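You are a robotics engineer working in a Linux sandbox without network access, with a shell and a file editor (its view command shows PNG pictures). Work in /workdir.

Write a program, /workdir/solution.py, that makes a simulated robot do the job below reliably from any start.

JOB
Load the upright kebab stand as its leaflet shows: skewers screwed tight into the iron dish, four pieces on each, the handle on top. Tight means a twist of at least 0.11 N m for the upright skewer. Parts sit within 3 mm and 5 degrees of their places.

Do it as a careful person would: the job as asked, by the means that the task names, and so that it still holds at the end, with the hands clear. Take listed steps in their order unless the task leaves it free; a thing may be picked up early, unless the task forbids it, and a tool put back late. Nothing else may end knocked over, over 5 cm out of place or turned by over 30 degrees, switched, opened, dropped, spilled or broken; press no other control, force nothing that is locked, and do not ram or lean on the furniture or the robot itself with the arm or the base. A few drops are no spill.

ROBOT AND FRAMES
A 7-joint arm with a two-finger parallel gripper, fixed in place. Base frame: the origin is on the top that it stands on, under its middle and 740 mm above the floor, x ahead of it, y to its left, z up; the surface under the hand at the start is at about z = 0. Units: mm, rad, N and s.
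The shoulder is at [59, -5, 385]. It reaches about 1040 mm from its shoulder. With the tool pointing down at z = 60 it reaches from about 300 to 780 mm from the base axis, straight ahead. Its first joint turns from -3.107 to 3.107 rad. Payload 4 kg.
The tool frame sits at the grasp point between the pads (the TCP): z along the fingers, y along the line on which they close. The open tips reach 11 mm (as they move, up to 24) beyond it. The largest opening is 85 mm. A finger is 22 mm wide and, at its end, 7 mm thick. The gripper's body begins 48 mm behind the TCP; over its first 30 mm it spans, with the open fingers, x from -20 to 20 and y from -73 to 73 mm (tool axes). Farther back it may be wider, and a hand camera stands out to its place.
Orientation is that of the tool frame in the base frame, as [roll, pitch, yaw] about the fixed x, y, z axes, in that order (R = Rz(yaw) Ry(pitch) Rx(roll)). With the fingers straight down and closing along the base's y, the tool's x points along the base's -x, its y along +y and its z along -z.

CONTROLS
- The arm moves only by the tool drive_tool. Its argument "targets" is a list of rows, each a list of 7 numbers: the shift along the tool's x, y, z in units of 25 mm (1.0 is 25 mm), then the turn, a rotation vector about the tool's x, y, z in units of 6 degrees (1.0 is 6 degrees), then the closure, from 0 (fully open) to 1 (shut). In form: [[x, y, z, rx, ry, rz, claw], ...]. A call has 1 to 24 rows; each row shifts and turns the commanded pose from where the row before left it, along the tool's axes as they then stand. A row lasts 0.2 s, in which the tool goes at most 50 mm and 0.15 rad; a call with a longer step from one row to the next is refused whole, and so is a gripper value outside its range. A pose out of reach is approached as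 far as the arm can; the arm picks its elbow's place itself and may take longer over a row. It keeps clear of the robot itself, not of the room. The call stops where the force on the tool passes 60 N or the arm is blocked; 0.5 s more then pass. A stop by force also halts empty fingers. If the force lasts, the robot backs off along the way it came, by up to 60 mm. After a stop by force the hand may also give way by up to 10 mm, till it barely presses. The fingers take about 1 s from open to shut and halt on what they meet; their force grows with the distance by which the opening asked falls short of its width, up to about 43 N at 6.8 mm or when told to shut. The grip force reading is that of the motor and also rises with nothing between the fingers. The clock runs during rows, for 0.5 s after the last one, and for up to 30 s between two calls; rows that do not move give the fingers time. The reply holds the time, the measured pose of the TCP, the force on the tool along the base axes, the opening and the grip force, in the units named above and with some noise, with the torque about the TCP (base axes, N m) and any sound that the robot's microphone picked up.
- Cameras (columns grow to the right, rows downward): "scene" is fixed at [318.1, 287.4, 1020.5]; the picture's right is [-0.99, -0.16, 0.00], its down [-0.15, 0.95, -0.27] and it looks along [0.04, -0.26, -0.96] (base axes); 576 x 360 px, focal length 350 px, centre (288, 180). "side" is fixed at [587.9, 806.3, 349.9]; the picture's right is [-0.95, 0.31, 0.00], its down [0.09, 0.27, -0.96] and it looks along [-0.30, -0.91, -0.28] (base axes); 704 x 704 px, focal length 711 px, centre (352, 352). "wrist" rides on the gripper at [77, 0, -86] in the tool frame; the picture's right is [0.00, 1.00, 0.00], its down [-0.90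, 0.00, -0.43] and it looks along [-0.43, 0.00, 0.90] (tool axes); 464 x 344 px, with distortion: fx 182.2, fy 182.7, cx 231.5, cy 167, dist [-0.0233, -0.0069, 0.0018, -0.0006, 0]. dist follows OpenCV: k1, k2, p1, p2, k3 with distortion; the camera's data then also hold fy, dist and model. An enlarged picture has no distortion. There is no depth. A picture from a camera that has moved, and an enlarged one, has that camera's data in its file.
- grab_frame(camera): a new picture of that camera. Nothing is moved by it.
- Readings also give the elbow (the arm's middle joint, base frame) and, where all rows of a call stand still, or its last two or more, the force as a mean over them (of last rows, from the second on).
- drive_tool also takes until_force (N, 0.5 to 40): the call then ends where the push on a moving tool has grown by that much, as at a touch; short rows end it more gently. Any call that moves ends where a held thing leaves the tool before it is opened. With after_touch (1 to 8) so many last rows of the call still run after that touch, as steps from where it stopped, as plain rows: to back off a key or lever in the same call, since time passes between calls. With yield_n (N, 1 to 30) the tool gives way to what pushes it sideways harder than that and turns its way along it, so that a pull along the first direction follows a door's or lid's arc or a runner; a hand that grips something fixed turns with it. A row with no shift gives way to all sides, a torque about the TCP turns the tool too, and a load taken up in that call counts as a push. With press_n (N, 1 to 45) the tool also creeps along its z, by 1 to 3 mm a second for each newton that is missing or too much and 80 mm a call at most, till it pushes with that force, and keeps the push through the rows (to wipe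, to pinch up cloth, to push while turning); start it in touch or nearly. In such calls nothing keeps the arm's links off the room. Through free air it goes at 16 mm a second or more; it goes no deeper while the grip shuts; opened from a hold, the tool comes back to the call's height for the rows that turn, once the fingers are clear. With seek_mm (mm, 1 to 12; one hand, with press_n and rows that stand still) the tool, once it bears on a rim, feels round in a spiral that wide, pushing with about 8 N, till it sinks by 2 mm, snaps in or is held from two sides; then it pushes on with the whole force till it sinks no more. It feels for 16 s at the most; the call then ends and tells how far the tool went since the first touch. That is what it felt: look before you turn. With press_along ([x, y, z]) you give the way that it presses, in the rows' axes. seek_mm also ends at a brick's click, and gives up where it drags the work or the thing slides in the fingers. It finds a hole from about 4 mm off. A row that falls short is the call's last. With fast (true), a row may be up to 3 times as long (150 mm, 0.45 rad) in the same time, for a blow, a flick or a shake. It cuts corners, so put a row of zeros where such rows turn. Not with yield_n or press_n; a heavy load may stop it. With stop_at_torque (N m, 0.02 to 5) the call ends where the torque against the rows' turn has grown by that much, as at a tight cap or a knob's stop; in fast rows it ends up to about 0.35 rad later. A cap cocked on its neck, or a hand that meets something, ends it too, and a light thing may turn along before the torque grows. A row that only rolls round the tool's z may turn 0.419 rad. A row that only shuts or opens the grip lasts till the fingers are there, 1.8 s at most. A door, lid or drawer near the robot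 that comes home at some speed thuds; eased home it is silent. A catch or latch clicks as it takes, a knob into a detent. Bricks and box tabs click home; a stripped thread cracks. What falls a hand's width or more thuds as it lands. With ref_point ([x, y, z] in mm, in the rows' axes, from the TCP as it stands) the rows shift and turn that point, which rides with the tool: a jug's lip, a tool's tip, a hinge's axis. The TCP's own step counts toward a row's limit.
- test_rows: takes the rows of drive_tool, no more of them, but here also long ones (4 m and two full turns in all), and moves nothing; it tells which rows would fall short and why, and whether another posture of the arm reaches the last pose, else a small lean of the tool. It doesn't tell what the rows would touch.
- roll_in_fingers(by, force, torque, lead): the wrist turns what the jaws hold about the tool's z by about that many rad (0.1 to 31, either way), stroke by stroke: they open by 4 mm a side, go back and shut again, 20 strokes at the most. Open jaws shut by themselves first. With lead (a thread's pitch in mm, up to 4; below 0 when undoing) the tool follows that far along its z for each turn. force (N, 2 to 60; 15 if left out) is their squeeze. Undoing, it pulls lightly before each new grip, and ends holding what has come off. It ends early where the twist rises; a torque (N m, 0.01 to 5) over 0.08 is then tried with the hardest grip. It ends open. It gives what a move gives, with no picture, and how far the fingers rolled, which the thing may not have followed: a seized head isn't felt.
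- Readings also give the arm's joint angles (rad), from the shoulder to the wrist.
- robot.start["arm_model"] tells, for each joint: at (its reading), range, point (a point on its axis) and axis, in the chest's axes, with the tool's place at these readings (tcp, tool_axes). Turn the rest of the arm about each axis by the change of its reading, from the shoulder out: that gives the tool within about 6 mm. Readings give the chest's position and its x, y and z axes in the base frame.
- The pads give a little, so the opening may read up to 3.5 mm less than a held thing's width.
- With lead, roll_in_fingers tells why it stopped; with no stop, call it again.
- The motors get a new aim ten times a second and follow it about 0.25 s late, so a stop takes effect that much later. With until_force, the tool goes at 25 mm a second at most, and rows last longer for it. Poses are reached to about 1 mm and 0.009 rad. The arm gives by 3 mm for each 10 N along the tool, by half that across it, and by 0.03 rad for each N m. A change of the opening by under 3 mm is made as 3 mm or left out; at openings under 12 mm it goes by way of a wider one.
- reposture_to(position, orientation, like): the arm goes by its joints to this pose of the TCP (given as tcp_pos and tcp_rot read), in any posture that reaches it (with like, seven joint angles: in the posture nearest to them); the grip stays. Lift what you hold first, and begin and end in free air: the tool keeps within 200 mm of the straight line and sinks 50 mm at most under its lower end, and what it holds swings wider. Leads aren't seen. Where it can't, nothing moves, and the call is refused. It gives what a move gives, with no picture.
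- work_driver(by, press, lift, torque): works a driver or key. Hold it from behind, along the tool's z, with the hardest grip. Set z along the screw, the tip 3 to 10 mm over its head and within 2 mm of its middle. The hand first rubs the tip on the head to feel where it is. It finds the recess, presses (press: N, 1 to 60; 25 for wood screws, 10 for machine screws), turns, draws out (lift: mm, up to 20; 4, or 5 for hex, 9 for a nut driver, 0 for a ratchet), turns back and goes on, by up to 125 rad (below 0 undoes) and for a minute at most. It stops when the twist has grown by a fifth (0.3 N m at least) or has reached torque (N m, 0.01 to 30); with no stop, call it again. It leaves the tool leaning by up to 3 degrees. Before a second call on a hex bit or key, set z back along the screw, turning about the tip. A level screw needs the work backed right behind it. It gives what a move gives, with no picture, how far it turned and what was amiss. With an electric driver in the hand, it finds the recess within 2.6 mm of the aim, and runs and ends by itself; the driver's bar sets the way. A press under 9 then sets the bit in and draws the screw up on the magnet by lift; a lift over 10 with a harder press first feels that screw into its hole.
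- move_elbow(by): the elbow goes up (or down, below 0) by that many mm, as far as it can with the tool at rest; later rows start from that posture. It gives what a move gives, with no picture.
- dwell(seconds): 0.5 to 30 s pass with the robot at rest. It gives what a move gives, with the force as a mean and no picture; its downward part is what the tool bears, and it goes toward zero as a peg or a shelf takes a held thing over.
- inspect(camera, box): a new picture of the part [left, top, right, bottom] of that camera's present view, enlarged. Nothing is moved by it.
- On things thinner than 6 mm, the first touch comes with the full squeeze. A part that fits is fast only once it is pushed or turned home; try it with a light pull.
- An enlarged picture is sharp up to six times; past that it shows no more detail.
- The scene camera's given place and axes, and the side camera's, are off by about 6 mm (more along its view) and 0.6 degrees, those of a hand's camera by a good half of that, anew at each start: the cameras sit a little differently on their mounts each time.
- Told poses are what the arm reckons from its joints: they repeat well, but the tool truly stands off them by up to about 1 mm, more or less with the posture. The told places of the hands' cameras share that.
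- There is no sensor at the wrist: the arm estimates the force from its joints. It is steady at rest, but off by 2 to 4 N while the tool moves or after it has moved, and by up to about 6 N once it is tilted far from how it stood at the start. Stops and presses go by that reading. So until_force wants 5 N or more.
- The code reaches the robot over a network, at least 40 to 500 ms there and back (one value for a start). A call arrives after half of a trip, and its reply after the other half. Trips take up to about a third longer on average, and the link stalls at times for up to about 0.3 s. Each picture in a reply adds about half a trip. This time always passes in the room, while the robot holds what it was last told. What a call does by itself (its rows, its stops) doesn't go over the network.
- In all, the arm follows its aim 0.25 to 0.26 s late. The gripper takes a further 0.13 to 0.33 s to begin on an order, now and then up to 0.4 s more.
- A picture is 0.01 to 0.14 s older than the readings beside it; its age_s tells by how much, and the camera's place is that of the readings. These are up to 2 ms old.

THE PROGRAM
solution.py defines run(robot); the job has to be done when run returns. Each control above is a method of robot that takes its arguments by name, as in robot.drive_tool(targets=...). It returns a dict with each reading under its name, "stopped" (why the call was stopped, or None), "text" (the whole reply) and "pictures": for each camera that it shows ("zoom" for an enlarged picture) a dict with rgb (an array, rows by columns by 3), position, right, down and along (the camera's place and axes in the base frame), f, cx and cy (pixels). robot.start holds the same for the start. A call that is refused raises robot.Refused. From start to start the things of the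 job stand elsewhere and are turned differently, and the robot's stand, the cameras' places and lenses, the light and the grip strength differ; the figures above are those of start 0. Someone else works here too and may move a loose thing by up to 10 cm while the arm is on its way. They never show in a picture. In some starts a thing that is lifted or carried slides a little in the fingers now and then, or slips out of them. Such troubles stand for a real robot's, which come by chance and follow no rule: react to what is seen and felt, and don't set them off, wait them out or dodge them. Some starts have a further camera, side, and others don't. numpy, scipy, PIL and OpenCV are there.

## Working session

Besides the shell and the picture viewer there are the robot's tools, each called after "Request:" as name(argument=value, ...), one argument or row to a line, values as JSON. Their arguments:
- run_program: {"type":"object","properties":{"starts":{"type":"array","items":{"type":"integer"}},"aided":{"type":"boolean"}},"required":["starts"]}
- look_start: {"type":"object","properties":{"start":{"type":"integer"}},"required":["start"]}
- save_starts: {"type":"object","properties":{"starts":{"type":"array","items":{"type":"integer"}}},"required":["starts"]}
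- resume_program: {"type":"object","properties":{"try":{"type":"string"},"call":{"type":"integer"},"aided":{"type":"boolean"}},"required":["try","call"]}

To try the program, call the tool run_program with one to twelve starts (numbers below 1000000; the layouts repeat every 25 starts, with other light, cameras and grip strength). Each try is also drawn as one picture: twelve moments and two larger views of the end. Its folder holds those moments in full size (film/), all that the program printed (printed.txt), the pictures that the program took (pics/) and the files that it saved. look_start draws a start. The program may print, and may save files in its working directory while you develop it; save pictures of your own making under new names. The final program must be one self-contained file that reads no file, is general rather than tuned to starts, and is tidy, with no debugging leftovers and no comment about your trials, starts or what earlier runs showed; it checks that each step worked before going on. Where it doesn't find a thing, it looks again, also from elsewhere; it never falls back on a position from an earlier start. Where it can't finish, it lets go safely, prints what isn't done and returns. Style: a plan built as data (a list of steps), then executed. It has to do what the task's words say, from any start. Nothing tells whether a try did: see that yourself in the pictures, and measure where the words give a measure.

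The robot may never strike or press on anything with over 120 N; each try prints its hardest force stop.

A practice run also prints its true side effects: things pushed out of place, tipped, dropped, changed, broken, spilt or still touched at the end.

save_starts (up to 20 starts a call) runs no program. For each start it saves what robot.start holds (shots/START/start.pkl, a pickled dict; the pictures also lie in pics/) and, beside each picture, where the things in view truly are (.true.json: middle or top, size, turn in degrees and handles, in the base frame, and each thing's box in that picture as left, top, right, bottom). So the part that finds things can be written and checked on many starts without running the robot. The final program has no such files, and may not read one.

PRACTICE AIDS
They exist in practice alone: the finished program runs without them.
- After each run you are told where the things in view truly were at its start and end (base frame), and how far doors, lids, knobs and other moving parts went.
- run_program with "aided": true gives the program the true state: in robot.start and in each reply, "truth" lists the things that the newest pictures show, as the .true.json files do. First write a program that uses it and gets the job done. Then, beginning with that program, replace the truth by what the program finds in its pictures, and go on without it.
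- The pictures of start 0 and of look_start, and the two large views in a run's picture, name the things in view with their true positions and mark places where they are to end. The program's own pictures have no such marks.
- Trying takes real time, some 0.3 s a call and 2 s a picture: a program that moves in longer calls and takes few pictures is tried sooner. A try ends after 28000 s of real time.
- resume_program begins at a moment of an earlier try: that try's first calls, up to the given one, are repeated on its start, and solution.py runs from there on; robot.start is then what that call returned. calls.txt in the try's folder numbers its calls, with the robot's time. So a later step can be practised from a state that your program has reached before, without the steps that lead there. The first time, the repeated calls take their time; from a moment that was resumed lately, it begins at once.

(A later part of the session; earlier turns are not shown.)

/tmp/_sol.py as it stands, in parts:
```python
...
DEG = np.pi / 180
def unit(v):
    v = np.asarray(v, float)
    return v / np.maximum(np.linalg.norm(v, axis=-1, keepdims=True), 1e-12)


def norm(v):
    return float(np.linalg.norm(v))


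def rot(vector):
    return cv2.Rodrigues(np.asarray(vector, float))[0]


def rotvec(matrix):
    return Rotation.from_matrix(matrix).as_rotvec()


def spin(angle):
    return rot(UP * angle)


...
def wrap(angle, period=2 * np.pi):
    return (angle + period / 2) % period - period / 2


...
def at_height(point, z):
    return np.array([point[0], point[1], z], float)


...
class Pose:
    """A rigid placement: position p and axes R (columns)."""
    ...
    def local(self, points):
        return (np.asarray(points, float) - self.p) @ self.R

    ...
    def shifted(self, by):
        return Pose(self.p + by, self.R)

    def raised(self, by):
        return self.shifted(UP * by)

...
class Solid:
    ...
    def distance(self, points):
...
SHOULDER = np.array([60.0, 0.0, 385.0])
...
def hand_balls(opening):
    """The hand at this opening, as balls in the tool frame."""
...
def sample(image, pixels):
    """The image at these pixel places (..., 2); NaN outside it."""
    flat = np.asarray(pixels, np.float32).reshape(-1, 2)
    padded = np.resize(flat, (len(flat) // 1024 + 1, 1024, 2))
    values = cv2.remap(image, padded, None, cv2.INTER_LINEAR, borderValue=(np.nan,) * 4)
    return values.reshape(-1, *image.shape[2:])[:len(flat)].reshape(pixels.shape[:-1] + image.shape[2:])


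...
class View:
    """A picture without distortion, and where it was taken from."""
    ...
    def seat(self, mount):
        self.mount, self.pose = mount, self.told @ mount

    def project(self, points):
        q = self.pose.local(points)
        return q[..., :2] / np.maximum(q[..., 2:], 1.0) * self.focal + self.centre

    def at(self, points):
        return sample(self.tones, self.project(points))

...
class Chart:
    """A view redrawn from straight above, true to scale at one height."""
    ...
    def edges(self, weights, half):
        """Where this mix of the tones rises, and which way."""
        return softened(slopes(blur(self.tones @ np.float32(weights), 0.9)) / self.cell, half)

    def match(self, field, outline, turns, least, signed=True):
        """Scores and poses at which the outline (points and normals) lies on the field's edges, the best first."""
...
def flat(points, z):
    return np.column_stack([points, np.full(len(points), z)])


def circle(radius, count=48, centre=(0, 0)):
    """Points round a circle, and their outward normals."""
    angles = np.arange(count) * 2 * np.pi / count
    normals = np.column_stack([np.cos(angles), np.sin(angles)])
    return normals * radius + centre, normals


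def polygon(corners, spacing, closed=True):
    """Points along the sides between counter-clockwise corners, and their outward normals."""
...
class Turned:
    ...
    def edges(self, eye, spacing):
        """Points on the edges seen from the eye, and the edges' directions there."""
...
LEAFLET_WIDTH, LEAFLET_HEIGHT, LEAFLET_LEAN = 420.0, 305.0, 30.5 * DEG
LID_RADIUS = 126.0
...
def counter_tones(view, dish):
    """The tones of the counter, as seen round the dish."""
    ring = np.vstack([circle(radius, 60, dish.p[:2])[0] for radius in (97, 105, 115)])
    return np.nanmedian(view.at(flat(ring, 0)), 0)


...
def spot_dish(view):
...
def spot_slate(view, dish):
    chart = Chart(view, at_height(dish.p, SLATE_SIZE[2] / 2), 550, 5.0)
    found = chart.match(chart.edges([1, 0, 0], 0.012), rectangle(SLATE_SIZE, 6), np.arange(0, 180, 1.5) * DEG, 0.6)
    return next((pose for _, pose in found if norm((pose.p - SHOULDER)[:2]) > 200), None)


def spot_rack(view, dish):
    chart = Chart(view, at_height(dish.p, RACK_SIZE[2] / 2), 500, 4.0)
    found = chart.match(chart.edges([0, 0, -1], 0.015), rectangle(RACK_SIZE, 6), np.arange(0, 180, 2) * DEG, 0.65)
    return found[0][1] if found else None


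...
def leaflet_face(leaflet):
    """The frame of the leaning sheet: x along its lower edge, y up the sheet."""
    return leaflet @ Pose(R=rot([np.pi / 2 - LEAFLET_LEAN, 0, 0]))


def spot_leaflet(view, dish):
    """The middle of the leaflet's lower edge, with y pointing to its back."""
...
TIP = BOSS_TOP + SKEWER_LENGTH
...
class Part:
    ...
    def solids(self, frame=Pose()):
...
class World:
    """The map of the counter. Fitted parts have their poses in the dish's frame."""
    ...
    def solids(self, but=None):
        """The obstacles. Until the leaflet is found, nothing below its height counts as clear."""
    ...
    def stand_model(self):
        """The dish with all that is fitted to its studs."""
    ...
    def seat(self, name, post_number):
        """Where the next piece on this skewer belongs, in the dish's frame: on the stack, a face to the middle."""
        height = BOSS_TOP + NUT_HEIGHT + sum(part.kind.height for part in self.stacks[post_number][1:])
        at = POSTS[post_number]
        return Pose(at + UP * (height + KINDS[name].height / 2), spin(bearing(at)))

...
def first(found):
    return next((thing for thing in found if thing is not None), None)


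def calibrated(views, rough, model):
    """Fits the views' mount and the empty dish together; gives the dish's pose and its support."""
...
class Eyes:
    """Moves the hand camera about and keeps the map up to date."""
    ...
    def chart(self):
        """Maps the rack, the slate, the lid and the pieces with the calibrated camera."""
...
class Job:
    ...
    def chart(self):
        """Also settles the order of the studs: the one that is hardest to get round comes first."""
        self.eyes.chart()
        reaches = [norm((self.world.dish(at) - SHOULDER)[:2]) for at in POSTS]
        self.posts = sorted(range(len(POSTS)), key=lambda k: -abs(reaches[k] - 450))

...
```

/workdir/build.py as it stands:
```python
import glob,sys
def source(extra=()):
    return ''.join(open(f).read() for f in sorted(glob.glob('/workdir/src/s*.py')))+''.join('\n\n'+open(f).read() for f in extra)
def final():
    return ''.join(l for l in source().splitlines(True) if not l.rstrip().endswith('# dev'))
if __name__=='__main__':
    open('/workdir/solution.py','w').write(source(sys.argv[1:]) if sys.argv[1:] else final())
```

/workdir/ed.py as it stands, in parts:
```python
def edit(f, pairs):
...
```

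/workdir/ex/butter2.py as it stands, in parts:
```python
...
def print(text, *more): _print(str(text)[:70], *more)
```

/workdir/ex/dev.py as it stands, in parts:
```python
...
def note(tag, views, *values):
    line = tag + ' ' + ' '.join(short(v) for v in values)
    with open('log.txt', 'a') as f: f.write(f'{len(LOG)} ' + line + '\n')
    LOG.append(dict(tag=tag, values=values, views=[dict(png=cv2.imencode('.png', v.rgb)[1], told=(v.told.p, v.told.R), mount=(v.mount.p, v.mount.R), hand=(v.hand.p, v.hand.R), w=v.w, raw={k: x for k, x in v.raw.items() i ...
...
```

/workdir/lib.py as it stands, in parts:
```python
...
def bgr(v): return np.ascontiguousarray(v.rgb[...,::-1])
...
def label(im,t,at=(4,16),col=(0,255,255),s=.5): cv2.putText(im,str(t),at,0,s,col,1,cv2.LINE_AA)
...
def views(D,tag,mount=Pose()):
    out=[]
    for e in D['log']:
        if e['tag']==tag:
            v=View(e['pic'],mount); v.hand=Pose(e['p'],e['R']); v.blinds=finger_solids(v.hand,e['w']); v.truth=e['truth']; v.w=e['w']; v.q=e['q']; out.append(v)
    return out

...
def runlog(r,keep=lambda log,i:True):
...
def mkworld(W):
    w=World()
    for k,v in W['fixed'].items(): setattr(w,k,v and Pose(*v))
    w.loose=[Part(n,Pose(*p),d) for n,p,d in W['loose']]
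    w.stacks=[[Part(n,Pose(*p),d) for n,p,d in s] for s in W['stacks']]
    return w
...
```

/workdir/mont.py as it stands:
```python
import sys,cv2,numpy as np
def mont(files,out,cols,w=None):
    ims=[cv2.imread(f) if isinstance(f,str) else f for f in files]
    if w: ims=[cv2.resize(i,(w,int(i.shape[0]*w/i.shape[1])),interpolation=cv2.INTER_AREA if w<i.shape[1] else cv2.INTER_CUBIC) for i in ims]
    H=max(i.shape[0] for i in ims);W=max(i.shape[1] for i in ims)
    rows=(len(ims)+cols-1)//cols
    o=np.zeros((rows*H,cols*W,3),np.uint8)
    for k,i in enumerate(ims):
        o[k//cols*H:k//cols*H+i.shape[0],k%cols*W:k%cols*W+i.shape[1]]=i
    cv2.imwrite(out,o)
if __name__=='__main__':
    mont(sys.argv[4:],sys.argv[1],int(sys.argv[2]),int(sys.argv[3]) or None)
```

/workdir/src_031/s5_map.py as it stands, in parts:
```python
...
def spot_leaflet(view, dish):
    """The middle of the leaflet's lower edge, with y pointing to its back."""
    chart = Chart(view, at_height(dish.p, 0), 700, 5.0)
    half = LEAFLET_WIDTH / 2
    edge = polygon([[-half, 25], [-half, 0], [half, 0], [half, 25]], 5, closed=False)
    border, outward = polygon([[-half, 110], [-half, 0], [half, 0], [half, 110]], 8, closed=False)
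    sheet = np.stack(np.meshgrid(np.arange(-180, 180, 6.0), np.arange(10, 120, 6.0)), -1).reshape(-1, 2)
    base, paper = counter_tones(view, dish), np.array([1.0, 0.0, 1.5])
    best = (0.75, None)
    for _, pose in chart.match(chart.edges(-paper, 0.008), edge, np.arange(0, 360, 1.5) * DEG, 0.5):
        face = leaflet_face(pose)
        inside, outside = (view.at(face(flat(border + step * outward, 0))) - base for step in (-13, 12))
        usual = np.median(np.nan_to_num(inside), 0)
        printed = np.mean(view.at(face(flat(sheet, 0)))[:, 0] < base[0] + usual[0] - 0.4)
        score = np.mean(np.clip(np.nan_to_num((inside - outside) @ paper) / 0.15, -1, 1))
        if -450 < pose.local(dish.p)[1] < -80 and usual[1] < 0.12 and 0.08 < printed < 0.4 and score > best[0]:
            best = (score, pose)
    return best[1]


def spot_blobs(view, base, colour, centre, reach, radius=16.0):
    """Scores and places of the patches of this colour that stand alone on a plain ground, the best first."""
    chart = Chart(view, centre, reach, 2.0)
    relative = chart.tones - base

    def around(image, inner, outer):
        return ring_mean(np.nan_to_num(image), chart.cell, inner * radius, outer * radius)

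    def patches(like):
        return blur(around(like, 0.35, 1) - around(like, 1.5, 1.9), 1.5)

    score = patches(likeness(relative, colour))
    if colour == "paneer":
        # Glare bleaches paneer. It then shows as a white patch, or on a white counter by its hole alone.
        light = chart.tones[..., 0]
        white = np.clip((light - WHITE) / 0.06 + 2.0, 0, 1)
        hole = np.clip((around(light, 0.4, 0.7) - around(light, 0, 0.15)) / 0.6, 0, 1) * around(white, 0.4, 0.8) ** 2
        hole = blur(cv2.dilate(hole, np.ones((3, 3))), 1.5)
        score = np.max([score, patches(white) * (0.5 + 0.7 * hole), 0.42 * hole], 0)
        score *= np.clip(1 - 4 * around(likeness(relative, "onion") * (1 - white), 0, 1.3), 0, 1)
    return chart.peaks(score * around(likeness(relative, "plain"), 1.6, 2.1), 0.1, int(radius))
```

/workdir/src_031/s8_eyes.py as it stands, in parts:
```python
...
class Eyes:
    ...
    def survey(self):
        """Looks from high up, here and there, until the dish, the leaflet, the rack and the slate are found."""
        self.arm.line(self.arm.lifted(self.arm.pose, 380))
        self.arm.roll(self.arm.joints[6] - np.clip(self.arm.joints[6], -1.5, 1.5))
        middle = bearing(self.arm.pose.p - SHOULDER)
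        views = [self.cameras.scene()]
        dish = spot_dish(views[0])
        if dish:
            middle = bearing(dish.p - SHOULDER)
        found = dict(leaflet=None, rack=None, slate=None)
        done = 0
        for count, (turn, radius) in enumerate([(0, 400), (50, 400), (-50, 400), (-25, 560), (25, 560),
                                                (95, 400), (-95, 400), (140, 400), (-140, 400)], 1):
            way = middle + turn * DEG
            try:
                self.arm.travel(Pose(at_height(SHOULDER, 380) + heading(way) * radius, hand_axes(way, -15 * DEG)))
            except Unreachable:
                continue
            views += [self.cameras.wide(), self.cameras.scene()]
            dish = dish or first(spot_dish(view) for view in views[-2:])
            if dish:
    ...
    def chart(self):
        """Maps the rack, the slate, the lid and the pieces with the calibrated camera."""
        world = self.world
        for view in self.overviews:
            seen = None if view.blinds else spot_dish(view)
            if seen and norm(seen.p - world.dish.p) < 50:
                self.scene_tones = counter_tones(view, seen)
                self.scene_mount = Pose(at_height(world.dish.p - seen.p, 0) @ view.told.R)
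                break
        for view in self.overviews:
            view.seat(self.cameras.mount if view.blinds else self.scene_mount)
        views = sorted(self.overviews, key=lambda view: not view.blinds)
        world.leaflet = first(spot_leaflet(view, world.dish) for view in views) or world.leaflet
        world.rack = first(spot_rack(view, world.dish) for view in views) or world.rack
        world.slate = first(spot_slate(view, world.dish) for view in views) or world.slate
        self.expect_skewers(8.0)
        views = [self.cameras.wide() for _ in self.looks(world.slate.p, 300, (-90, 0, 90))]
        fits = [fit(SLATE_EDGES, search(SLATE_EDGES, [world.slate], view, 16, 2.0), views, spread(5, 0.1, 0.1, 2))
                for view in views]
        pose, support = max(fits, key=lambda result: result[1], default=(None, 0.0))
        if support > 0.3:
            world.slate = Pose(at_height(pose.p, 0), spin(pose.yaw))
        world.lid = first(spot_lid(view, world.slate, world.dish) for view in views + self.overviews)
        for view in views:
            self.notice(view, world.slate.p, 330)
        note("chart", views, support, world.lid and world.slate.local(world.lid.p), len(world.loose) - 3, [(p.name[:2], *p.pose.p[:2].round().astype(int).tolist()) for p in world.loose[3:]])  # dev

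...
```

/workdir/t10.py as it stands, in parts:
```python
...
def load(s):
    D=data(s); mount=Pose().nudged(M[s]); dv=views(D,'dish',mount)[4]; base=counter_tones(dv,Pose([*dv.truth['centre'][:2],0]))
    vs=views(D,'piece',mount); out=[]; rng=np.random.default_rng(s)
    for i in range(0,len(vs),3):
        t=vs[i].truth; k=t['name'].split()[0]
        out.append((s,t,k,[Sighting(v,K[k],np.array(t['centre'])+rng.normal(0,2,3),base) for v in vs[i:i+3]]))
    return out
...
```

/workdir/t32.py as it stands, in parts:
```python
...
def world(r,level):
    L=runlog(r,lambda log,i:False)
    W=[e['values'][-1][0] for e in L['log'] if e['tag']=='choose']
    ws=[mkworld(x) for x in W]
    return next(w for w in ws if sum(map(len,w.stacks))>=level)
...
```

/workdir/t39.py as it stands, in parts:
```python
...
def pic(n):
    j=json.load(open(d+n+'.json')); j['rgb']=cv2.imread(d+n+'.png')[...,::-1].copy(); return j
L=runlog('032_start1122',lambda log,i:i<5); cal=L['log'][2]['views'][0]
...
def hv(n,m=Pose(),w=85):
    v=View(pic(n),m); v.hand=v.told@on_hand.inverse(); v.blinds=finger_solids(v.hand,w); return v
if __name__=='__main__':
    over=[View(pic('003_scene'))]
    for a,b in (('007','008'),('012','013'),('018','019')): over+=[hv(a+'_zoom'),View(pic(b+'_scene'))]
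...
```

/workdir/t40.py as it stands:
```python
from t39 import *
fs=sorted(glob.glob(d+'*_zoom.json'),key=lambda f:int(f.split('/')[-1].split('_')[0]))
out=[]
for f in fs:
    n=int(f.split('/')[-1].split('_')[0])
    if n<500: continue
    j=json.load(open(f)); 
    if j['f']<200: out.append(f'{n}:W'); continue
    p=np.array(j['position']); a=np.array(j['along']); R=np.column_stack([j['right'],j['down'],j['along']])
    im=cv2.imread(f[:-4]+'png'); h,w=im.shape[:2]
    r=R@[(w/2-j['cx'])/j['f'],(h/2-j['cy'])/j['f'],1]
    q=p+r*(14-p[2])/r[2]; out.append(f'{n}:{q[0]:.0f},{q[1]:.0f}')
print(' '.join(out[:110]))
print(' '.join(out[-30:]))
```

View /workdir/v/a.png

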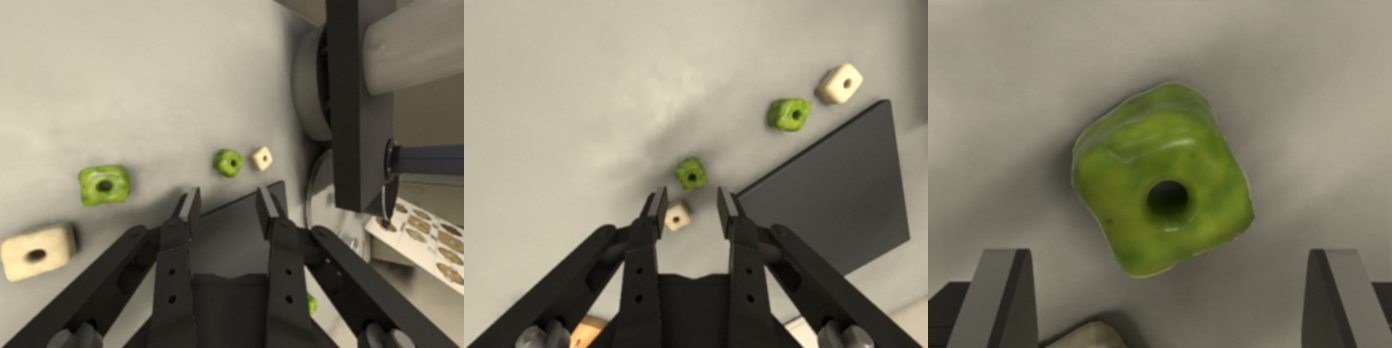

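```bash
cd /workdir; d=runs/031_start1122; awk '$2>1165 && $2<1346' $d/calls.txt | awk '{printf "%s:%s:%s ", $1,$2,substr($4,1,4)}' | fold -w 4000; echo; python - <<'E'
import sys; sys.path.insert(0,'/workdir')
from t39 import *
Eyes.chart.__globals__['note']=lambda *a:None
Eyes.chart.__globals__['WORLD']=lambda *a:None
for e in L['log']:
    if e['tag']=='choose' and e['values'][0]=='green': print(e['values'][1]); 
E
grep -n "green" runs/032_start1122/log.txt | cut -c1-120 | head -30
```

```text
544:1165.3:driv 545:1165.7:insp 546:1168.1:driv 547:1168.6:test 548:1173.5:driv 549:1174.0:insp 550:1177.3:driv 551:1178.9:driv 552:1182.9:driv 553:1185.5:driv 554:1187.5:driv 555:1190.6:driv 556:1191.1:insp 557:1194.0:driv 558:1198.0:repo 559:1198.5:test 560:1202.0:driv 561:1202.5:insp 562:1203.2:insp 563:1204.1:test 564:1209.6:driv 565:1210.0:insp 566:1210.9:test 567:1216.7:driv 568:1217.1:insp 569:1236.2:test 570:1240.7:driv 571:1241.2:insp 572:1241.9:insp 573:1245.0:driv 574:1249.1:repo 575:1249.6:test 576:1254.5:driv 577:1254.9:insp 578:1255.6:test 579:1260.5:driv 580:1261.0:insp 581:1263.3:driv 582:1263.8:test 583:1268.6:driv 584:1271.2:driv 585:1273.2:driv 586:1273.6:insp 587:1275.9:driv 588:1276.4:test 589:1281.0:driv 590:1281.5:insp 591:1284.9:driv 592:1289.2:driv 593:1291.6:driv 594:1293.6:driv 595:1296.7:driv 596:1297.1:insp 597:1299.1:driv 598:1299.6:test 599:1301.2:driv 600:1301.7:insp 601:1303.9:driv 602:1306.4:driv 603:1308.4:driv 604:1310.3:driv 605:1313.3:driv 606:1313.9:test 607:1317.4:driv 608:1321.0:driv 609:1321.5:insp 610:1322.2:insp 611:1326.8:driv 612:1331.8:repo 613:1334.4:test 614:1337.8:driv 615:1338.3:insp 616:1339.0:insp 617:1339.9:test 618:1345.4:driv 
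(6, 0, 43.0)
(16, -6, 43.0)
(11, 6, 43.0)
(16, -6, 43.0)
(5, 0, 43.0)
(16, -6, 43.0)
169:168 STEP thread the green piece on skewer 1 1231.20
170:169 piece green [1081, 1074, 1090] 0.21 [134.15 457.11  13.49] 1.50
171:170 choose green (6, 0, 43.0) 
172:171 take green 30.00 4.50 [ 0.03  0.46 -0.05]
174:173 slip green [0.  0.5 0. ] 0.88 
177:176 height green 1073.96 1.51
178:177 STEP square the green piece on skewer 1 1294.00
179:178 choose green (16, -6, 43.0) 
181:180 square green 30.00 4.80 [-1.31 -0.47  0.81]
182:181 STEP thread the green piece on skewer 2 1310.80
183:182 piece green [1056, 1110, 1048] 0.26 [283.93 104.19  13.86] 2.12
184:183 choose green (11, 6, 43.0) 
185:184 take green 30.00 5.00 [ 0.38  0.09 -0.3 ]
187:186 slip green [0. 0. 0.] 0.89 
190:189 height green 1089.15 1.20
191:190 STEP square the green piece on skewer 2 1365.00
192:191 choose green (16, -6, 43.0) 
194:193 square green 29.60 4.40 [-1.22 -0.77  1.12]
195:194 STEP thread the green piece on skewer 3 1390.80
196:195 piece green [1061, 1088, 1079] 0.17 [405.88  96.16  13.95] 2.12
197:196 choose green (5, 0, 43.0) 
198:197 take green 30.00 5.10 [ 0.03  0.05 -0.49]
200:199 slip green [ 0.   -0.25  0.  ] 0.87 
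203:202 height green 1056.45 1.29
204:203 STEP square the green piece on skewer 3 1451.70
205:204 choose green (16, -6, 43.0) 
207:206 square green 30.00 5.50 [-0.52 -0.93  2.25]
```

```bash
cd /workdir; cat > t42.py <<'E'
from t39 import *
G=Eyes.chart.__globals__; G['note']=lambda *a:None
over=[View(pic('003_scene'))]
for a,b in (('007','008'),('012','013'),('018','019')): over+=[hv(a+'_zoom'),View(pic(b+'_scene'))]
dish=spot_dish(over[0]); print('dish',dish and dish.p)
def show(views,dish):
    for v in views:
        print('hand' if v.blinds else 'scene',[(p and (*p.p[:2].round().tolist(),round(p.yaw/DEG))) for p in (spot_leaflet(v,dish),spot_rack(v,dish),spot_slate(v,dish))])
show(over,dish)
W=World(); W.dish=spot_dish(hv('024_zoom')) or dish
cv=[hv(n+'_zoom') for n in ('025','030','034','038','042','046')]
pose,sup=calibrated(cv,W.dish,W.stand_model()); m=cv[0].mount; print(sup,pose.p,m.p,rotvec(m.R)/DEG)
dish=Pose(pose.p,spin(pose.yaw))
seen=spot_dish(over[0]); sm=Pose(at_height(dish.p-seen.p,0)@over[0].told.R)
for v in over: v.seat(m if v.blinds else sm)
show(over,dish)
slate=Pose([275.7,293.1,0],spin(89*DEG))
for v in [hv(n+'_zoom',m) for n in ('050','054','058')]+over:
    chart = Chart(v, at_height(slate.p + unit(slate.p - dish.p) * 300, 8), 180, 2.0)
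    f=chart.match(chart.edges([1, 0, 0], 0.02), circle(LID_RADIUS, 120), [0.0], 0.25, signed=False)
    print([(round(s,2),*p.p[:2].round().tolist()) for s,p in f[:3]])
E
python t42.py; sed -i 's/if n<500: continue/if not LO<=n<HI: continue/; s/^out=\[\]/out=[]; LO,HI=map(int,sys.argv[1:3])/' t40.py; python t40.py 55 500 | head -1 | fold -w 4000
```

```text
dish [513. 333.   0.]
scene [(593.0, 458.0, 2), (701.0, 205.0, 104), (268.0, 273.0, 88)]
hand [None, (713.0, 217.0, 104), (278.0, 288.0, 88)]
scene [(593.0, 458.0, 2), (701.0, 205.0, 104), (268.0, 273.0, 88)]
hand [(613.0, 468.0, -2), None, (273.0, 303.0, 92)]
scene [(593.0, 458.0, 2), (701.0, 205.0, 104), (268.0, 273.0, 88)]
hand [(603.0, 478.0, -2), (713.0, 221.0, 104), None]
scene [(593.0, 458.0, 2), (701.0, 205.0, 104), (268.0, 273.0, 88)]
0.8601168464712353 [522.04 350.31   0.02] [-0.86 -0.12  0.98] [-0.31  0.07 -0.07]
scene [(602.0, 475.0, 2), (710.0, 222.0, 104), (277.0, 290.0, 88)]
hand [None, (710.0, 214.0, 104), (277.0, 285.0, 88)]
scene [(602.0, 475.0, 2), (710.0, 222.0, 104), (277.0, 290.0, 88)]
hand [(62.0, 155.0, -177), None, (272.0, 300.0, 92)]
scene [(602.0, 475.0, 2), (710.0, 222.0, 104), (277.0, 290.0, 88)]
hand [None, (710.0, 218.0, 104), None]
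scene [(602.0, 475.0, 2), (710.0, 222.0, 104), (277.0, 290.0, 88)]
[]
[(0.39, -21.0, 259.0), (0.27, -9.0, 261.0), (0.25, -19.0, 245.0)]
[]
[(0.35, -21.0, 259.0), (0.27, -11.0, 263.0)]
[]
[(0.36, -19.0, 259.0), (0.25, -11.0, 245.0), (0.25, -17.0, 243.0)]
[(0.35, -21.0, 257.0)]
[(0.31, -21.0, 259.0), (0.27, -23.0, 249.0)]
[]
[(0.35, -21.0, 259.0), (0.26, -11.0, 263.0)]
58:W 62:716,107 65:686,141 69:697,181 81:535,358 82:456,294 96:515,349 146:W 159:W 163:W 168:W 172:W 177:W 181:704,173 185:668,206 188:677,245 199:559,324 200:601,314 214:545,342 258:987,35 266:W 271:W 275:W 279:W 283:W 287:W 292:W 296:690,241 299:651,271 302:654,309 312:521,408 313:408,387 330:530,376 375:W 383:W 387:W 392:W 396:W 400:W 404:W 408:W 409:321,209 412:319,200 416:328,203 423:320,195 427:508,350 434:561,355 438:482,343 446:W 447:255,422 450:258,413 453:264,419 463:249,419 467:536,337 474:504,382 479:553,319 487:W 488:317,419 491:310,414 494:308,422
```

```bash
cd /workdir; nproc; ls runs | wc -l; cat > t43.py <<'E'
from lib import *
import multiprocessing as mp
cv2.setNumThreads(1)
def pic(f):
    j=json.load(open(f)); j['rgb']=cv2.imread(f[:-4]+'png')[...,::-1].copy(); return j
def overviews(d):
    fs=sorted(glob.glob(d+'/pics/*.json'),key=lambda f:(int(f.split('/')[-1].split('_')[0]),f))
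    fs=[f for f in fs if not f.split('/')[-1].startswith('000') and 'true' not in f]
    out=[]
    for i,f in enumerate(fs):
        if 'scene' in f: out.append(f)
        elif i+1<len(fs) and 'scene' in fs[i+1]: out.append(f)
        else: break
    return out
def leaflets(view,dish):
    chart = Chart(view, at_height(dish.p, 0), 700, 5.0)
    half = LEAFLET_WIDTH / 2
    edge = polygon([[-half, 25], [-half, 0], [half, 0], [half, 25]], 5, closed=False)
    border, outward = polygon([[-half, 110], [-half, 0], [half, 0], [half, 110]], 8, closed=False)
    sheet = np.stack(np.meshgrid(np.arange(-180, 180, 6.0), np.arange(10, 120, 6.0)), -1).reshape(-1, 2)
    base, paper = counter_tones(view, dish), np.array([1.0, 0.0, 1.5])
    best = (0.6, None)
    for _, pose in chart.match(chart.edges(-paper, 0.008), edge, np.arange(0, 360, 1.5) * DEG, 0.5):
        face = leaflet_face(pose)
        inside, outside = (view.at(face(flat(border + step * outward, 0))) - base for step in (-13, 12))
        usual = np.median(np.nan_to_num(inside), 0)
        printed = np.mean(view.at(face(flat(sheet, 0)))[:, 0] < base[0] + usual[0] - 0.4)
        score = np.mean(np.clip(np.nan_to_num((inside - outside) @ paper) / 0.15, -1, 1))
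        if -450 < pose.local(dish.p)[1] < -80 and usual[1] < 0.12 and 0.08 < printed < 0.4 and score > best[0]:
            best = (score, pose)
    return best
def job(d):
    rng=np.random.default_rng(1)
    fs=overviews(d); V=[View(pic(f)) for f in fs]
    dish=first(spot_dish(v) for v in V)
    res=[]
    if dish is None: return d,None,res
    for rep in range(2):
      for k,(f,v) in enumerate(zip(fs,V)):
        if rep and 'scene' in f and k: continue
        if rep: v.seat(Pose(rng.normal(0,2,3),rot(rng.normal(0,.3,3)*DEG)))
        dd=dish.shifted(at_height(rng.normal(0,4,3),0)) if rep else dish
        s,p=leaflets(v,dd); r=spot_rack(v,dd); sl=spot_slate(v,dd)
        res.append((rep,'scene' in f,s,*[x and (*x.p[:2],x.yaw) for x in (p,r,sl)]))
    return d,dish.p,res
if __name__=='__main__':
    ds=[d for d in sorted(glob.glob('runs/0*_start*')) if int(d[5:8])>=21]
    with mp.Pool(os.cpu_count()) as P: R=P.map(job,ds,1)
    pickle.dump(R,open('/tmp/over.pkl','wb')); print(len(R))
E
time timeout 570 python t43.py 2>&1 | grep -v Warn | tail -3
```

```text
2
125
real	9m30.019s
user	0m0.521s
sys	0m0.063s
```

```bash
cd /workdir; pkill -f t43.py; ls -d runs/0{21,25,26,27,28,29,30,31,32}_start* | wc -l; python - <<'E'
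import sys; sys.path.insert(0,'/workdir')
from t43 import *
for d in ('runs/031_start1122','runs/021_start201','runs/027_start1000'): print([f.split('/')[-1] for f in overviews(d)])
t=time.time(); job('runs/031_start1122'); print(time.time()-t)
E
```

```text
80
['003_scene.json', '007_zoom.json', '008_scene.json', '012_zoom.json', '013_scene.json', '018_zoom.json', '019_scene.json']
['001_scene.json', '006_zoom.json', '007_scene.json', '011_zoom.json', '012_scene.json', '015_zoom.json', '017_scene.json']
['003_scene.json', '007_zoom.json', '008_scene.json', '013_zoom.json', '014_scene.json', '018_zoom.json', '019_scene.json']
29.13449239730835
```

```bash
cd /workdir; OMP_NUM_THREADS=1 OPENBLAS_NUM_THREADS=1 python t43.py 2>&1 | grep -v Warn | tail -3
```

```text
Still running in the background as job /tmp/bash_jobs.1000/228d05237cf9 (pid 12083).
```

```bash
cd /workdir; cat > t44.py <<'E'
from lib import *
R=pickle.load(open('/tmp/over.pkl','rb'))
by=collections.defaultdict(list)
for d,dish,res in R: by[int(d.split('start')[1])%25].append((d,dish,res))
def near(a,b,per): return np.hypot(a[0]-b[0],a[1]-b[1])<45 and abs(wrap(a[2]-b[2],per))<8*DEG
for col,name,per in ((3,'leaflet',2*np.pi),(4,'rack',np.pi),(5,'slate',np.pi)):
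    tot=collections.Counter(); T=[]
    for l,runs in sorted(by.items()):
        C=[r[col] for _,_,res in runs for r in res if r[col] and (col!=3 or r[2]>0.75)]
        t=max(C,key=lambda a:sum(near(a,b,per) for b in C))
        P=Pose([t[0],t[1],0],spin(t[2]))
        if col==3: T.append((*P.local(runs[0][1])[:2],*P.local(SHOULDER)[:2]))
        for d,dish,res in runs:
            for r in res:
                if r[col] is None or col==3 and r[2]<=0.75: tot[r[1],'none']+=1
                elif near(r[col],t,per): tot[r[1],'ok']+=1
                else:
                    tot[r[1],'bad']+=1; Q=Pose([*r[col][:2],0],spin(r[col][2]))
                    print(' ',name,d[5:],r[0],'scene' if r[1] else 'hand',round(r[2],2) if col==3 else '',np.round(r[col][:2]),round(r[col][2]/DEG),'true',np.round(t[:2]),round(t[2]/DEG),Q.local(SHOULDER)[:2].round() if col==3 else '')
    print(name,dict(tot))
    if T: print(np.min(T,0),np.max(T,0))
E
python t44.py | cut -c1-160
```

```text
  leaflet 026_start500 0 hand 0.85 [ 511. -151.] -129 true [ 441. -221.] -134 [ 166. -446.]
  leaflet 026_start500 1 hand 0.83 [ 510. -159.] -129 true [ 441. -221.] -134 [ 160. -450.]
  leaflet 027_start1000 1 hand 0.76 [ 330. -613.] -105 true [ 441. -221.] -134 [-522. -419.]
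  leaflet 028_start600 0 hand 0.77 [ 179. -324.] 74 true [ 441. -221.] -134 [277. 206.]
  leaflet 026_start501 0 scene 0.81 [707. -56.] -31 true [747. -25.] -47 [-581. -290.]
  leaflet 026_start501 1 hand 0.78 [671. 316.] -47 true [747. -25.] -47 [-191. -661.]
  leaflet 027_start1001 0 hand 0.78 [683. 306.] -47 true [747. -25.] -47 [-207. -663.]
  leaflet 030_start801 0 hand 0.77 [675. 315.] -47 true [747. -25.] -47 [-195. -663.]
  leaflet 030_start801 1 hand 0.76 [738. -47.] -31 true [747. -25.] -47 [-603. -314.]
  leaflet 026_start502 1 hand 0.75 [  52. -235.] 135 true [624.  47.] -45 [ 161. -172.]
  leaflet 021_start203 0 hand 0.78 [ 218. -167.] 180 true [468. 223.] -88 [ 158. -167.]
  leaflet 021_start203 1 hand 0.84 [ 226. -164.] -178 true [468. 223.] -88 [ 162. -169.]
  leaflet 025_start403 0 hand 0.75 [744. -65.] -45 true [468. 223.] -88 [-530. -438.]
  leaflet 028_start603 0 hand 0.78 [709. -59.] -51 true [468. 223.] -88 [-454. -467.]
  leaflet 028_start603 1 hand 0.79 [708. -57.] -51 true [468. 223.] -88 [-452. -468.]
  leaflet 029_start703 0 hand 0.75 [809. -71.] -45 true [468. 223.] -88 [-580. -479.]
  leaflet 025_start405 0 scene 0.77 [  96. -133.] 93 true [ 210. -438.] 178 [135.  29.]
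  leaflet 029_start705 0 hand 0.81 [  29. -328.] 60 true [ 210. -438.] 178 [300. 137.]
  leaflet 031_start1105 0 hand 0.75 [-126. -735.] -141 true [ 210. -438.] 178 [-607. -454.]
  leaflet 026_start506 1 hand 0.77 [ 697. -255.] -92 true [ 482. -528.] -92 [-238. -644.]
  leaflet 030_start806 0 hand 0.78 [ 391. -114.] 12 true [ 482. -528.] -92 [-300.  180.]
  leaflet 030_start806 1 hand 0.8 [ 394. -121.] 13 true [ 482. -528.] -92 [-297.  196.]
  leaflet 025_start407 0 hand 0.8 [   6. -672.] -135 true [ 266. -496.] 180 [-513. -437.]
  leaflet 025_start407 1 hand 0.76 [   0. -675.] -136 true [ 266. -496.] 180 [-508. -448.]
  leaflet 031_start1107 0 hand 0.79 [ -21. -765.] -135 true [ 266. -496.] 180 [-598. -484.]
  leaflet 031_start1107 1 hand 0.77 [ -22. -768.] -135 true [ 266. -496.] 180 [-601. -485.]
  leaflet 021_start208 0 scene 0.76 [ 415. -192.] 138 true [ 540. -152.] -134 [392.  95.]
  leaflet 021_start208 0 hand 0.81 [ 545. -557.] -88 true [ 540. -152.] -134 [-570. -470.]
  leaflet 021_start208 1 hand 0.78 [ 544. -570.] -88 true [ 540. -152.] -134 [-582. -469.]
  leaflet 027_start1008 0 hand 0.76 [ 593. -582.] -83 true [ 540. -152.] -134 [-647. -452.]
  leaflet 027_start1008 1 hand 0.79 [ 587. -595.] -84 true [ 540. -152.] -134 [-646. -462.]
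  leaflet 024_start309 0 hand 0.79 [ -30. -725.] -136 true [ 275. -445.] 180 [-564. -464.]
  leaflet 024_start309 1 hand 0.76 [ -36. -733.] -138 true [ 275. -445.] 180 [-561. -480.]
  leaflet 029_start709 0 hand 0.81 [ -27. -691.] -138 true [ 275. -445.] 180 [-527. -455.]
  leaflet 021_start211 0 hand 0.78 [ 559. -573.] -85 true [ 529. -153.] -135 [-610. -453.]
  leaflet 021_start211 1 hand 0.81 [ 563. -586.] -84 true [ 529. -153.] -135 [-635. -439.]
  leaflet 021_start212 0 hand 0.76 [777. -72.] -45 true [497. 228.] -92 [-558. -456.]
  leaflet 025_start414 1 hand 0.81 [ 115. -484.] 180 true [ 243. -484.] 180 [  55. -484.]
  leaflet 029_start714 0 hand 0.81 [ 14. -36.] 94 true [ 243. -484.] 180 [ 32. -49.]
  leaflet 029_start714 1 hand 0.78 [ 13. -39.] 93 true [ 243. -484.] 180 [ 36. -49.]
  leaflet 031_start1115 1 hand 0.8 [ 338. -630.] -103 true [ 434. -230.] -134 [-547. -417.]
  leaflet 027_start1016 0 hand 0.75 [-167. -693.] -147 true [ 193. -428.] -178 [-568. -458.]
  leaflet 023_start320 0 scene 0.79 [  94. -152.] 104 true [ 288. -490.] 180 [156.  -2.]
  leaflet 023_start320 1 scene 0.79 [  92. -145.] 102 true [ 288. -490.] 180 [148.   1.]
  leaflet 025_start420 0 hand 0.77 [ -27. -810.] -132 true [ 288. -490.] 180 [-660. -477.]
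  leaflet 025_start420 1 hand 0.79 [ -33. -823.] -130 true [ 288. -490.] 180 [-686. -464.]
  leaflet 031_start1120 0 hand 0.79 [ -11. -791.] -134 true [ 288. -490.] 180 [-623. -493.]
  leaflet 031_start1120 1 hand 0.77 [ -17. -794.] -134 true [ 288. -490.] 180 [-629. -491.]
  leaflet 032_start1122 0 hand 0.91 [ 63. 158.] -178 true [606. 468.] -2 [  7. 158.]
leaflet {(True, 'ok'): 380, (False, 'ok'): 329, (False, 'bad'): 44, (False, 'none'): 123, (True, 'none'): 50, (True, 'bad'): 5}
[   nan    nan -539.2 -496. ] [    nan     nan  239.36 -380.3 ]
rack {(True, 'ok'): 392, (False, 'none'): 257, (False, 'ok'): 239, (True, 'none'): 43}
  slate 030_start801 0 hand  [370.  10.] 136 true [427.  20.] 45 
  slate 030_start801 1 hand  [373.   8.] 138 true [427.  20.] 45 
  slate 029_start720 0 scene  [ 514. -363.] 90 true [ 524. -297.] 92 
slate {(True, 'ok'): 395, (False, 'none'): 155, (True, 'none'): 39, (False, 'ok'): 339, (False, 'bad'): 2, (True, 'bad'): 1}
```

```bash
cd /workdir; cat >> t44.py <<'E'
print('----')
for l,runs in sorted(by.items()):
    C=[r[3] for _,_,res in runs for r in res if r[3] and r[2]>0.75]
    t=max(C,key=lambda a:sum(near(a,b,2*np.pi) for b in C)); P=Pose([t[0],t[1],0],spin(t[2]))
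    dish=next(x[1] for x in runs if x[1] is not None)
    G=np.array([P.local([c[0],c[1],0])[:2] for c in C if near(c,t,2*np.pi)])
    votes=[[sum(1 for r in res if r[0]==0 and r[c] and (c!=3 or r[2]>.75 and near(r[3],t,2*np.pi))) for c in (3,4,5)] for _,dd,res in runs if dd is not None]
    print(l,P.local(dish)[:2].round(),P.local(SHOULDER)[:2].round(),G.std(0).round(),np.min(votes,0),[d[5:] for d,dd,_ in runs if dd is None])
E
python t44.py | sed -n '/----/,$p'
```

```text
----
0 [ -18. -141.] [ 102. -428.] [13.  7.] [5 4 4] []
1 [ -14. -131.] [-491. -481.] [11.  8.] [5 6 5] []
2 [   4. -194.] [-366. -432.] [10.  5.] [6 5 6] []
3 [  -9. -150.] [ 212. -414.] [7. 7.] [4 4 5] []
4 [ -10. -215.] [ 218. -479.] [6. 8.] [5 5 6] []
5 [  -9. -225.] [ 161. -434.] [6. 5.] [5 5 5] []
6 [  18. -125.] [-517. -436.] [9. 6.] [4 5 5] ['022_start206']
7 [ -10. -235.] [ 206. -496.] [7. 7.] [5 4 6] ['023_start307']
8 [ -30. -194.] [ 220. -453.] [7. 6.] [5 6 6] []
9 [   5. -190.] [ 215. -445.] [7. 6.] [1 1 1] []
10 [  -5. -235.] [ 166. -436.] [7. 6.] [5 4 6] []
11 [  -4. -209.] [ 223. -440.] [5. 5.] [4 4 5] []
12 [   4. -170.] [ 239. -431.] [8. 7.] [3 2 4] ['022_start212']
13 [ -40. -215.] [ 185. -425.] [4. 6.] [5 4 6] []
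14 [  15. -205.] [ 183. -484.] [5. 9.] [1 1 0] []
15 [ -26. -197.] [  91. -430.] [13.  7.] [1 1 1] []
16 [   4. -215.] [ 122. -431.] [5. 4.] [5 3 5] []
17 [  91. -207.] [ 216. -483.] [7. 7.] [0 1 1] []
18 [ -32. -204.] [ 210. -446.] [7. 6.] [5 4 6] []
19 [ -50. -225.] [ 172. -384.] [8. 5.] [1 1 1] []
20 [  -6. -253.] [ 228. -490.] [8. 6.] [0 1 1] []
21 [ -23. -204.] [-539. -380.] [8. 5.] [4 4 4] []
22 [ -72. -122.] [-534. -482.] [ 8. 12.] [5 6 6] []
23 [  65. -190.] [ 227. -445.] [7. 5.] [4 5 2] []
24 [   1. -225.] [ 228. -426.] [4. 7.] [1 1 1] []
```

```bash
cd /workdir; python - <<'E'
from ed import edit
edit('s5_map.py',[
('''    """The middle of the leaflet's lower edge, with y pointing to its back."""''','''    """The middle of the lower edge of the leaflet that faces the dish and the robot, with y pointing to its back."""'''),
("""        face = leaflet_face(pose)
        inside,""","""        ahead = pose.local(dish.p)
        if abs(ahead[0]) > half or not -450 < ahead[1] < -80 or pose.local(SHOULDER)[1] > -200:
            continue
        face = leaflet_face(pose)
        inside,"""),
("if -450 < pose.local(dish.p)[1] < -80 and usual[1]","if usual[1]"),
("def spot_blobs(",'''def agreed(poses):
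    """The first of the poses that the most views bear out; None unless there are two of them."""
    poses = [pose for pose in poses if pose]
    groups = [[other for other in poses
               if norm(other.p - pose.p) < 35 and abs(wrap(other.yaw - pose.yaw, np.pi)) < 8 * DEG] for pose in poses]
    largest = max(groups, key=len, default=[])
    return largest[0] if len(largest) >= 2 else None


FIXTURES = {"leaflet": spot_leaflet, "rack": spot_rack, "slate": spot_slate}


def spot_blobs('''),
])
edit('s8_eyes.py',[
("""        found = dict(leaflet=None, rack=None, slate=None)
        done = 0
""","""        matches = {name: [] for name in FIXTURES}
"""),
("""            if dish:
                for name, spot in (("leaflet", spot_leaflet), ("rack", spot_rack), ("slate", spot_slate)):
                    found[name] = found[name] or first(spot(view, dish) for view in views[done:])
                done = len(views)
            if count >= 3 and all(found.values()):
""","""            for name, spot in FIXTURES.items() if dish else ():
                matches[name] += [spot(view, dish) for view in views[len(matches[name]):]]
            found = {name: agreed(poses) for name, poses in matches.items()}
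            if count >= 3 and all(found.values()):
"""),
("""        world.leaflet = first(spot_leaflet(view, world.dish) for view in views) or world.leaflet
        world.rack = first(spot_rack(view, world.dish) for view in views) or world.rack
        world.slate = first(spot_slate(view, world.dish) for view in views) or world.slate
""","""        for name, spot in FIXTURES.items():
            setattr(world, name, agreed(spot(view, world.dish) for view in views) or getattr(world, name))
"""),
("""        note("chart", views, support,""","""        note("fixtures", [], [(*p.p[:2].round().tolist(), round(p.yaw / DEG)) for p in (world.leaflet, world.rack, world.slate)].__repr__())  # dev
        note("chart", views, support,"""),
])
E
cat > t45.py <<'E'
from lib import *
R=pickle.load(open('/tmp/over.pkl','rb'))
by=collections.defaultdict(list)
for d,dish,res in R: by[int(d.split('start')[1])%25].append((d,dish,res))
def near(a,b,per): return np.hypot(a[0]-b[0],a[1]-b[1])<45 and abs(wrap(a[2]-b[2],per))<8*DEG
mk=lambda t:t and Pose([t[0],t[1],0],spin(t[2]))
for col,name,per in ((3,'leaflet',2*np.pi),(4,'rack',np.pi),(5,'slate',np.pi)):
    errs=[];left=0
    for l,runs in sorted(by.items()):
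        C=[r[col] for _,_,res in runs for r in res if r[col] and (col!=3 or r[2]>0.75)]
        t=max(C,key=lambda a:sum(near(a,b,per) for b in C)); G=np.array([c[:2] for c in C if near(c,t,per)]); T=np.median(G,0)
        for d,dish,res in runs:
            if dish is None: continue
            rs=[r for r in res if r[0]==0]
            def ok(r):
                if not r[col]: return False
                if col!=3: return True
                p=mk(r[3]); return r[2]>.75 and abs(p.local(dish)[0])<210 and p.local(SHOULDER)[1]<-200
            left+=sum(ok(r) and not near(r[col],t,per) for r in res)
            for order in (rs,sorted(rs,key=lambda r:r[1])):
                p=agreed(mk(r[col]) for r in order if ok(r))
                if p is None: print(name,d,'none of',len(rs)) if order is rs and len(rs)>1 else 0
                else:
                    errs.append(norm(p.p[:2]-T))
                    if errs[-1]>35: print(name,d,errs[-1])
    print(name,'false left',left,len(errs),np.percentile(errs,[50,90,100]))
E
python t45.py
```

```text
leaflet false left 5 168 [ 7.15 15.43 29.73]
rack false left 0 168 [ 7.25 13.58 24.22]
slate false left 3 168 [ 5.92 13.47 26.44]
```

```bash
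cd /workdir; for f in runs/0{21,25,26,28,29,30,32}_start*/log.txt; do s=${f#*start}; s=${s%%/*}; echo "$((s%25)) $(grep -m1 ' chart ' $f | sed -E 's/.* chart [0-9.]+ (None|\[[^]]*\]).*/\1/')"; done | sort -n | awk '{k=$1; $1=""; a[k]=a[k] " |" $0} END{for(k=0;k<25;k++) print k, a[k]}' | sed -E 's/\.[0-9]* / /g; s/ +0\.? *\]/]/g; s/  +/ /g'; python - <<'E'
from lib import *
L=runlog('032_start1122',lambda log,i:i>=237); log=L['log']
ims=[]
for i in (241,244,250,251,253):
  for v in log[i]['views'][:2]:
    c=np.array([503,307,127.]); ch=Chart(v,c,36,0.2)
    im=sample(np.ascontiguousarray(v.rgb[...,::-1]).astype(np.float32),v.project(ch.points)); im=np.nan_to_num(im).astype(np.uint8)[::-1].copy()
    for yaw,col in ((70,(0,255,0)),):
        P=(np.array([[-1,-1],[1,-1],[1,1],[-1,1]])*18@spin(yaw*DEG)[:2,:2].T)/0.2*[1,-1]+180
        cv2.polylines(im,[P.astype(np.int32)],True,col,1,cv2.LINE_AA)
    label(im,f"{i} {log[i]['tag']}"); ims.append(im)
mont(ims,'v/a.png',3)
E
```

```text
0 | [ 36 -298] | [ 38 -296] | [ 38 -297]
1 | [-34 295] | [-34 295] | [-34 296]
2 | [-58 304] | [-59 304]
3 | [-35 297] | [-36 297] | [-36 298] | [-37 297] | [-38 298]
4 | [ 37 -299] | [ 38 -298]
5 | | [ 46 -295] | [ 49 -292] | [ 50 -295] | [ 51 -293]
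6 | [ 35 -298] | [ 36 -299] | [-35 299]
7 | [ 35 -296] | [ 35 -298] | [ 36 -296]
8 | [ 36 -298] | [ 39 -297]
9 | [ 33 -292] | [ 34 -294] | [ 34 -292]
10 | [ 36 -295] | [-35 298]
11 | [ 36 -297] | [ 38 -297]
12 | [-36 297]
13 | [-36 298]
14 | [ 30 -301] | [ 36 -297] | [ 37 -298]
15 | [ 38 -298]
16 | [ 35 -301]
17 | [ 31 -301] | [ 37 -297] | [ 40 -295]
18 | [ 34 -298]
19 | [ 34 -296]
20 | None | [ 38 -298] | [ 38 -297]
21 | | [-35 298]
22 | None | None
23 | [ 36 -297]
24 | [ 39 -297]
```

View /workdir/v/a.png

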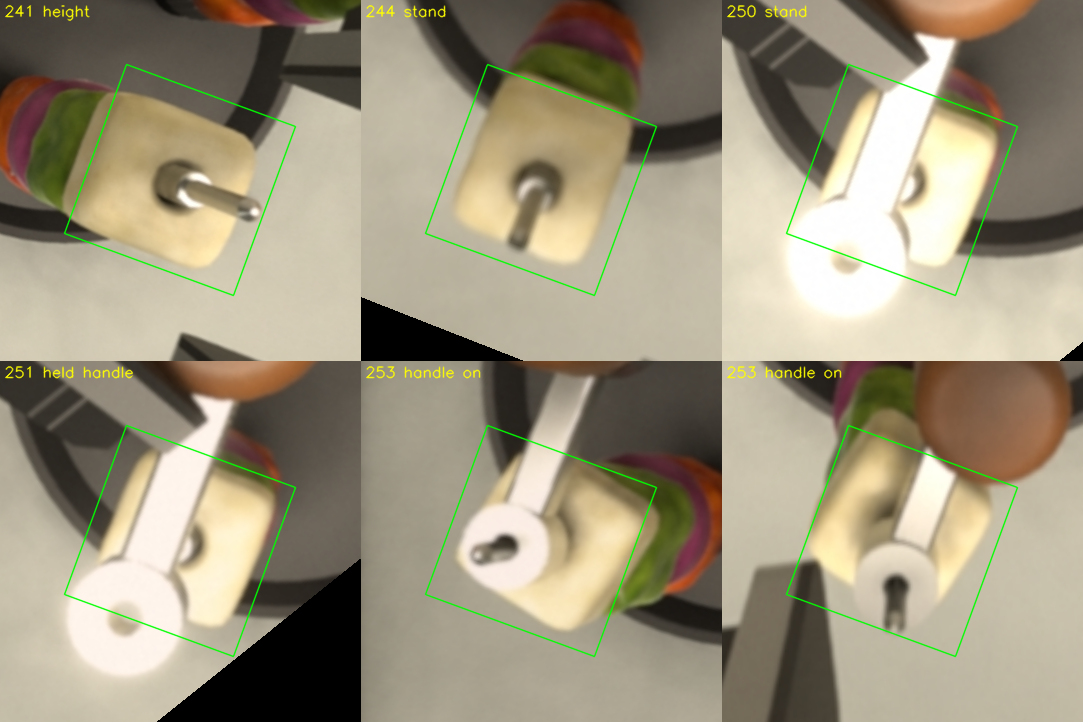

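```bash
cd /workdir; python - <<'E'
from lib import *
L=runlog('032_start1122',lambda log,i:i>=247); log=L['log']
W=mkworld(log[248]['values'][-1][0])
v=log[251]['views'][0]; H=v.hand
print('hand',H.p,H.axis,'x',H.R[:,0],'y',H.R[:,1],v.w, 'dish',W.dish.p)
final=H.raised(-(TIP+30-133))
for w in (26,44):
  B=hand_balls(w)
  for k in range(3):
    part=W.stacks[k][-1]; s=part.solids(W.dish)[0]
    P=final(B[:,:3]); g=s.distance(P)-B[:,3]; i=g.argmin()
    print(w,W.dish(part.pose.p).round(),round(g[i],1),B[i].round())
for i in (253,):
    for x in log[i]['views']: print(x.hand.p,x.hand.axis)
mont([bgr(log[250]['views'][0]),bgr(v),*[bgr(x) for x in log[253]['views']]],'v/a.png',2)
E
tail -22 runs/032_start1122/calls.txt | awk '{printf "%s:%s:%s ", $1,$2,substr($4,1,4)}'
```

```text
hand [513.4 357.  217.2] [ 0.31 -0.39 -0.87] x [ 0.55 -0.67  0.5 ] y [-0.77 -0.63  0.  ] 25.2 dish [519.23 350.1   -0.23]
26 [566. 358. 117.] 27.3 [ -8. -16.  21.   4.]
26 [490. 387. 117.] 32.0 [ -8. -16.  21.   4.]
26 [503. 306. 117.] 27.1 [-8. 16. 21.  4.]
44 [566. 358. 117.] 24.6 [ -8. -26.  19.   4.]
44 [490. 387. 117.] 34.1 [ -8. -26.  19.   4.]
44 [503. 306. 117.] 24.5 [-8. 26. 19.  4.]
[519.6 351.3 232. ] [-0.  0. -1.]
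[519.6 352.2 231.8] [ 0.   -0.01 -1.  ]
817:1734.8:driv 818:1735.4:test 819:1740.2:driv 820:1740.6:insp 821:1741.3:insp 822:1744.2:driv 823:1745.8:driv 824:1747.4:driv 825:1748.9:driv 826:1750.5:driv 827:1754.5:driv 828:1756.7:driv 829:1759.0:driv 830:1760.8:driv 831:1764.9:repo 832:1765.4:test 833:1768.3:driv 834:1768.7:insp 835:1769.4:test 836:1774.4:driv 837:1774.8:insp 838:1777.5:driv 
```

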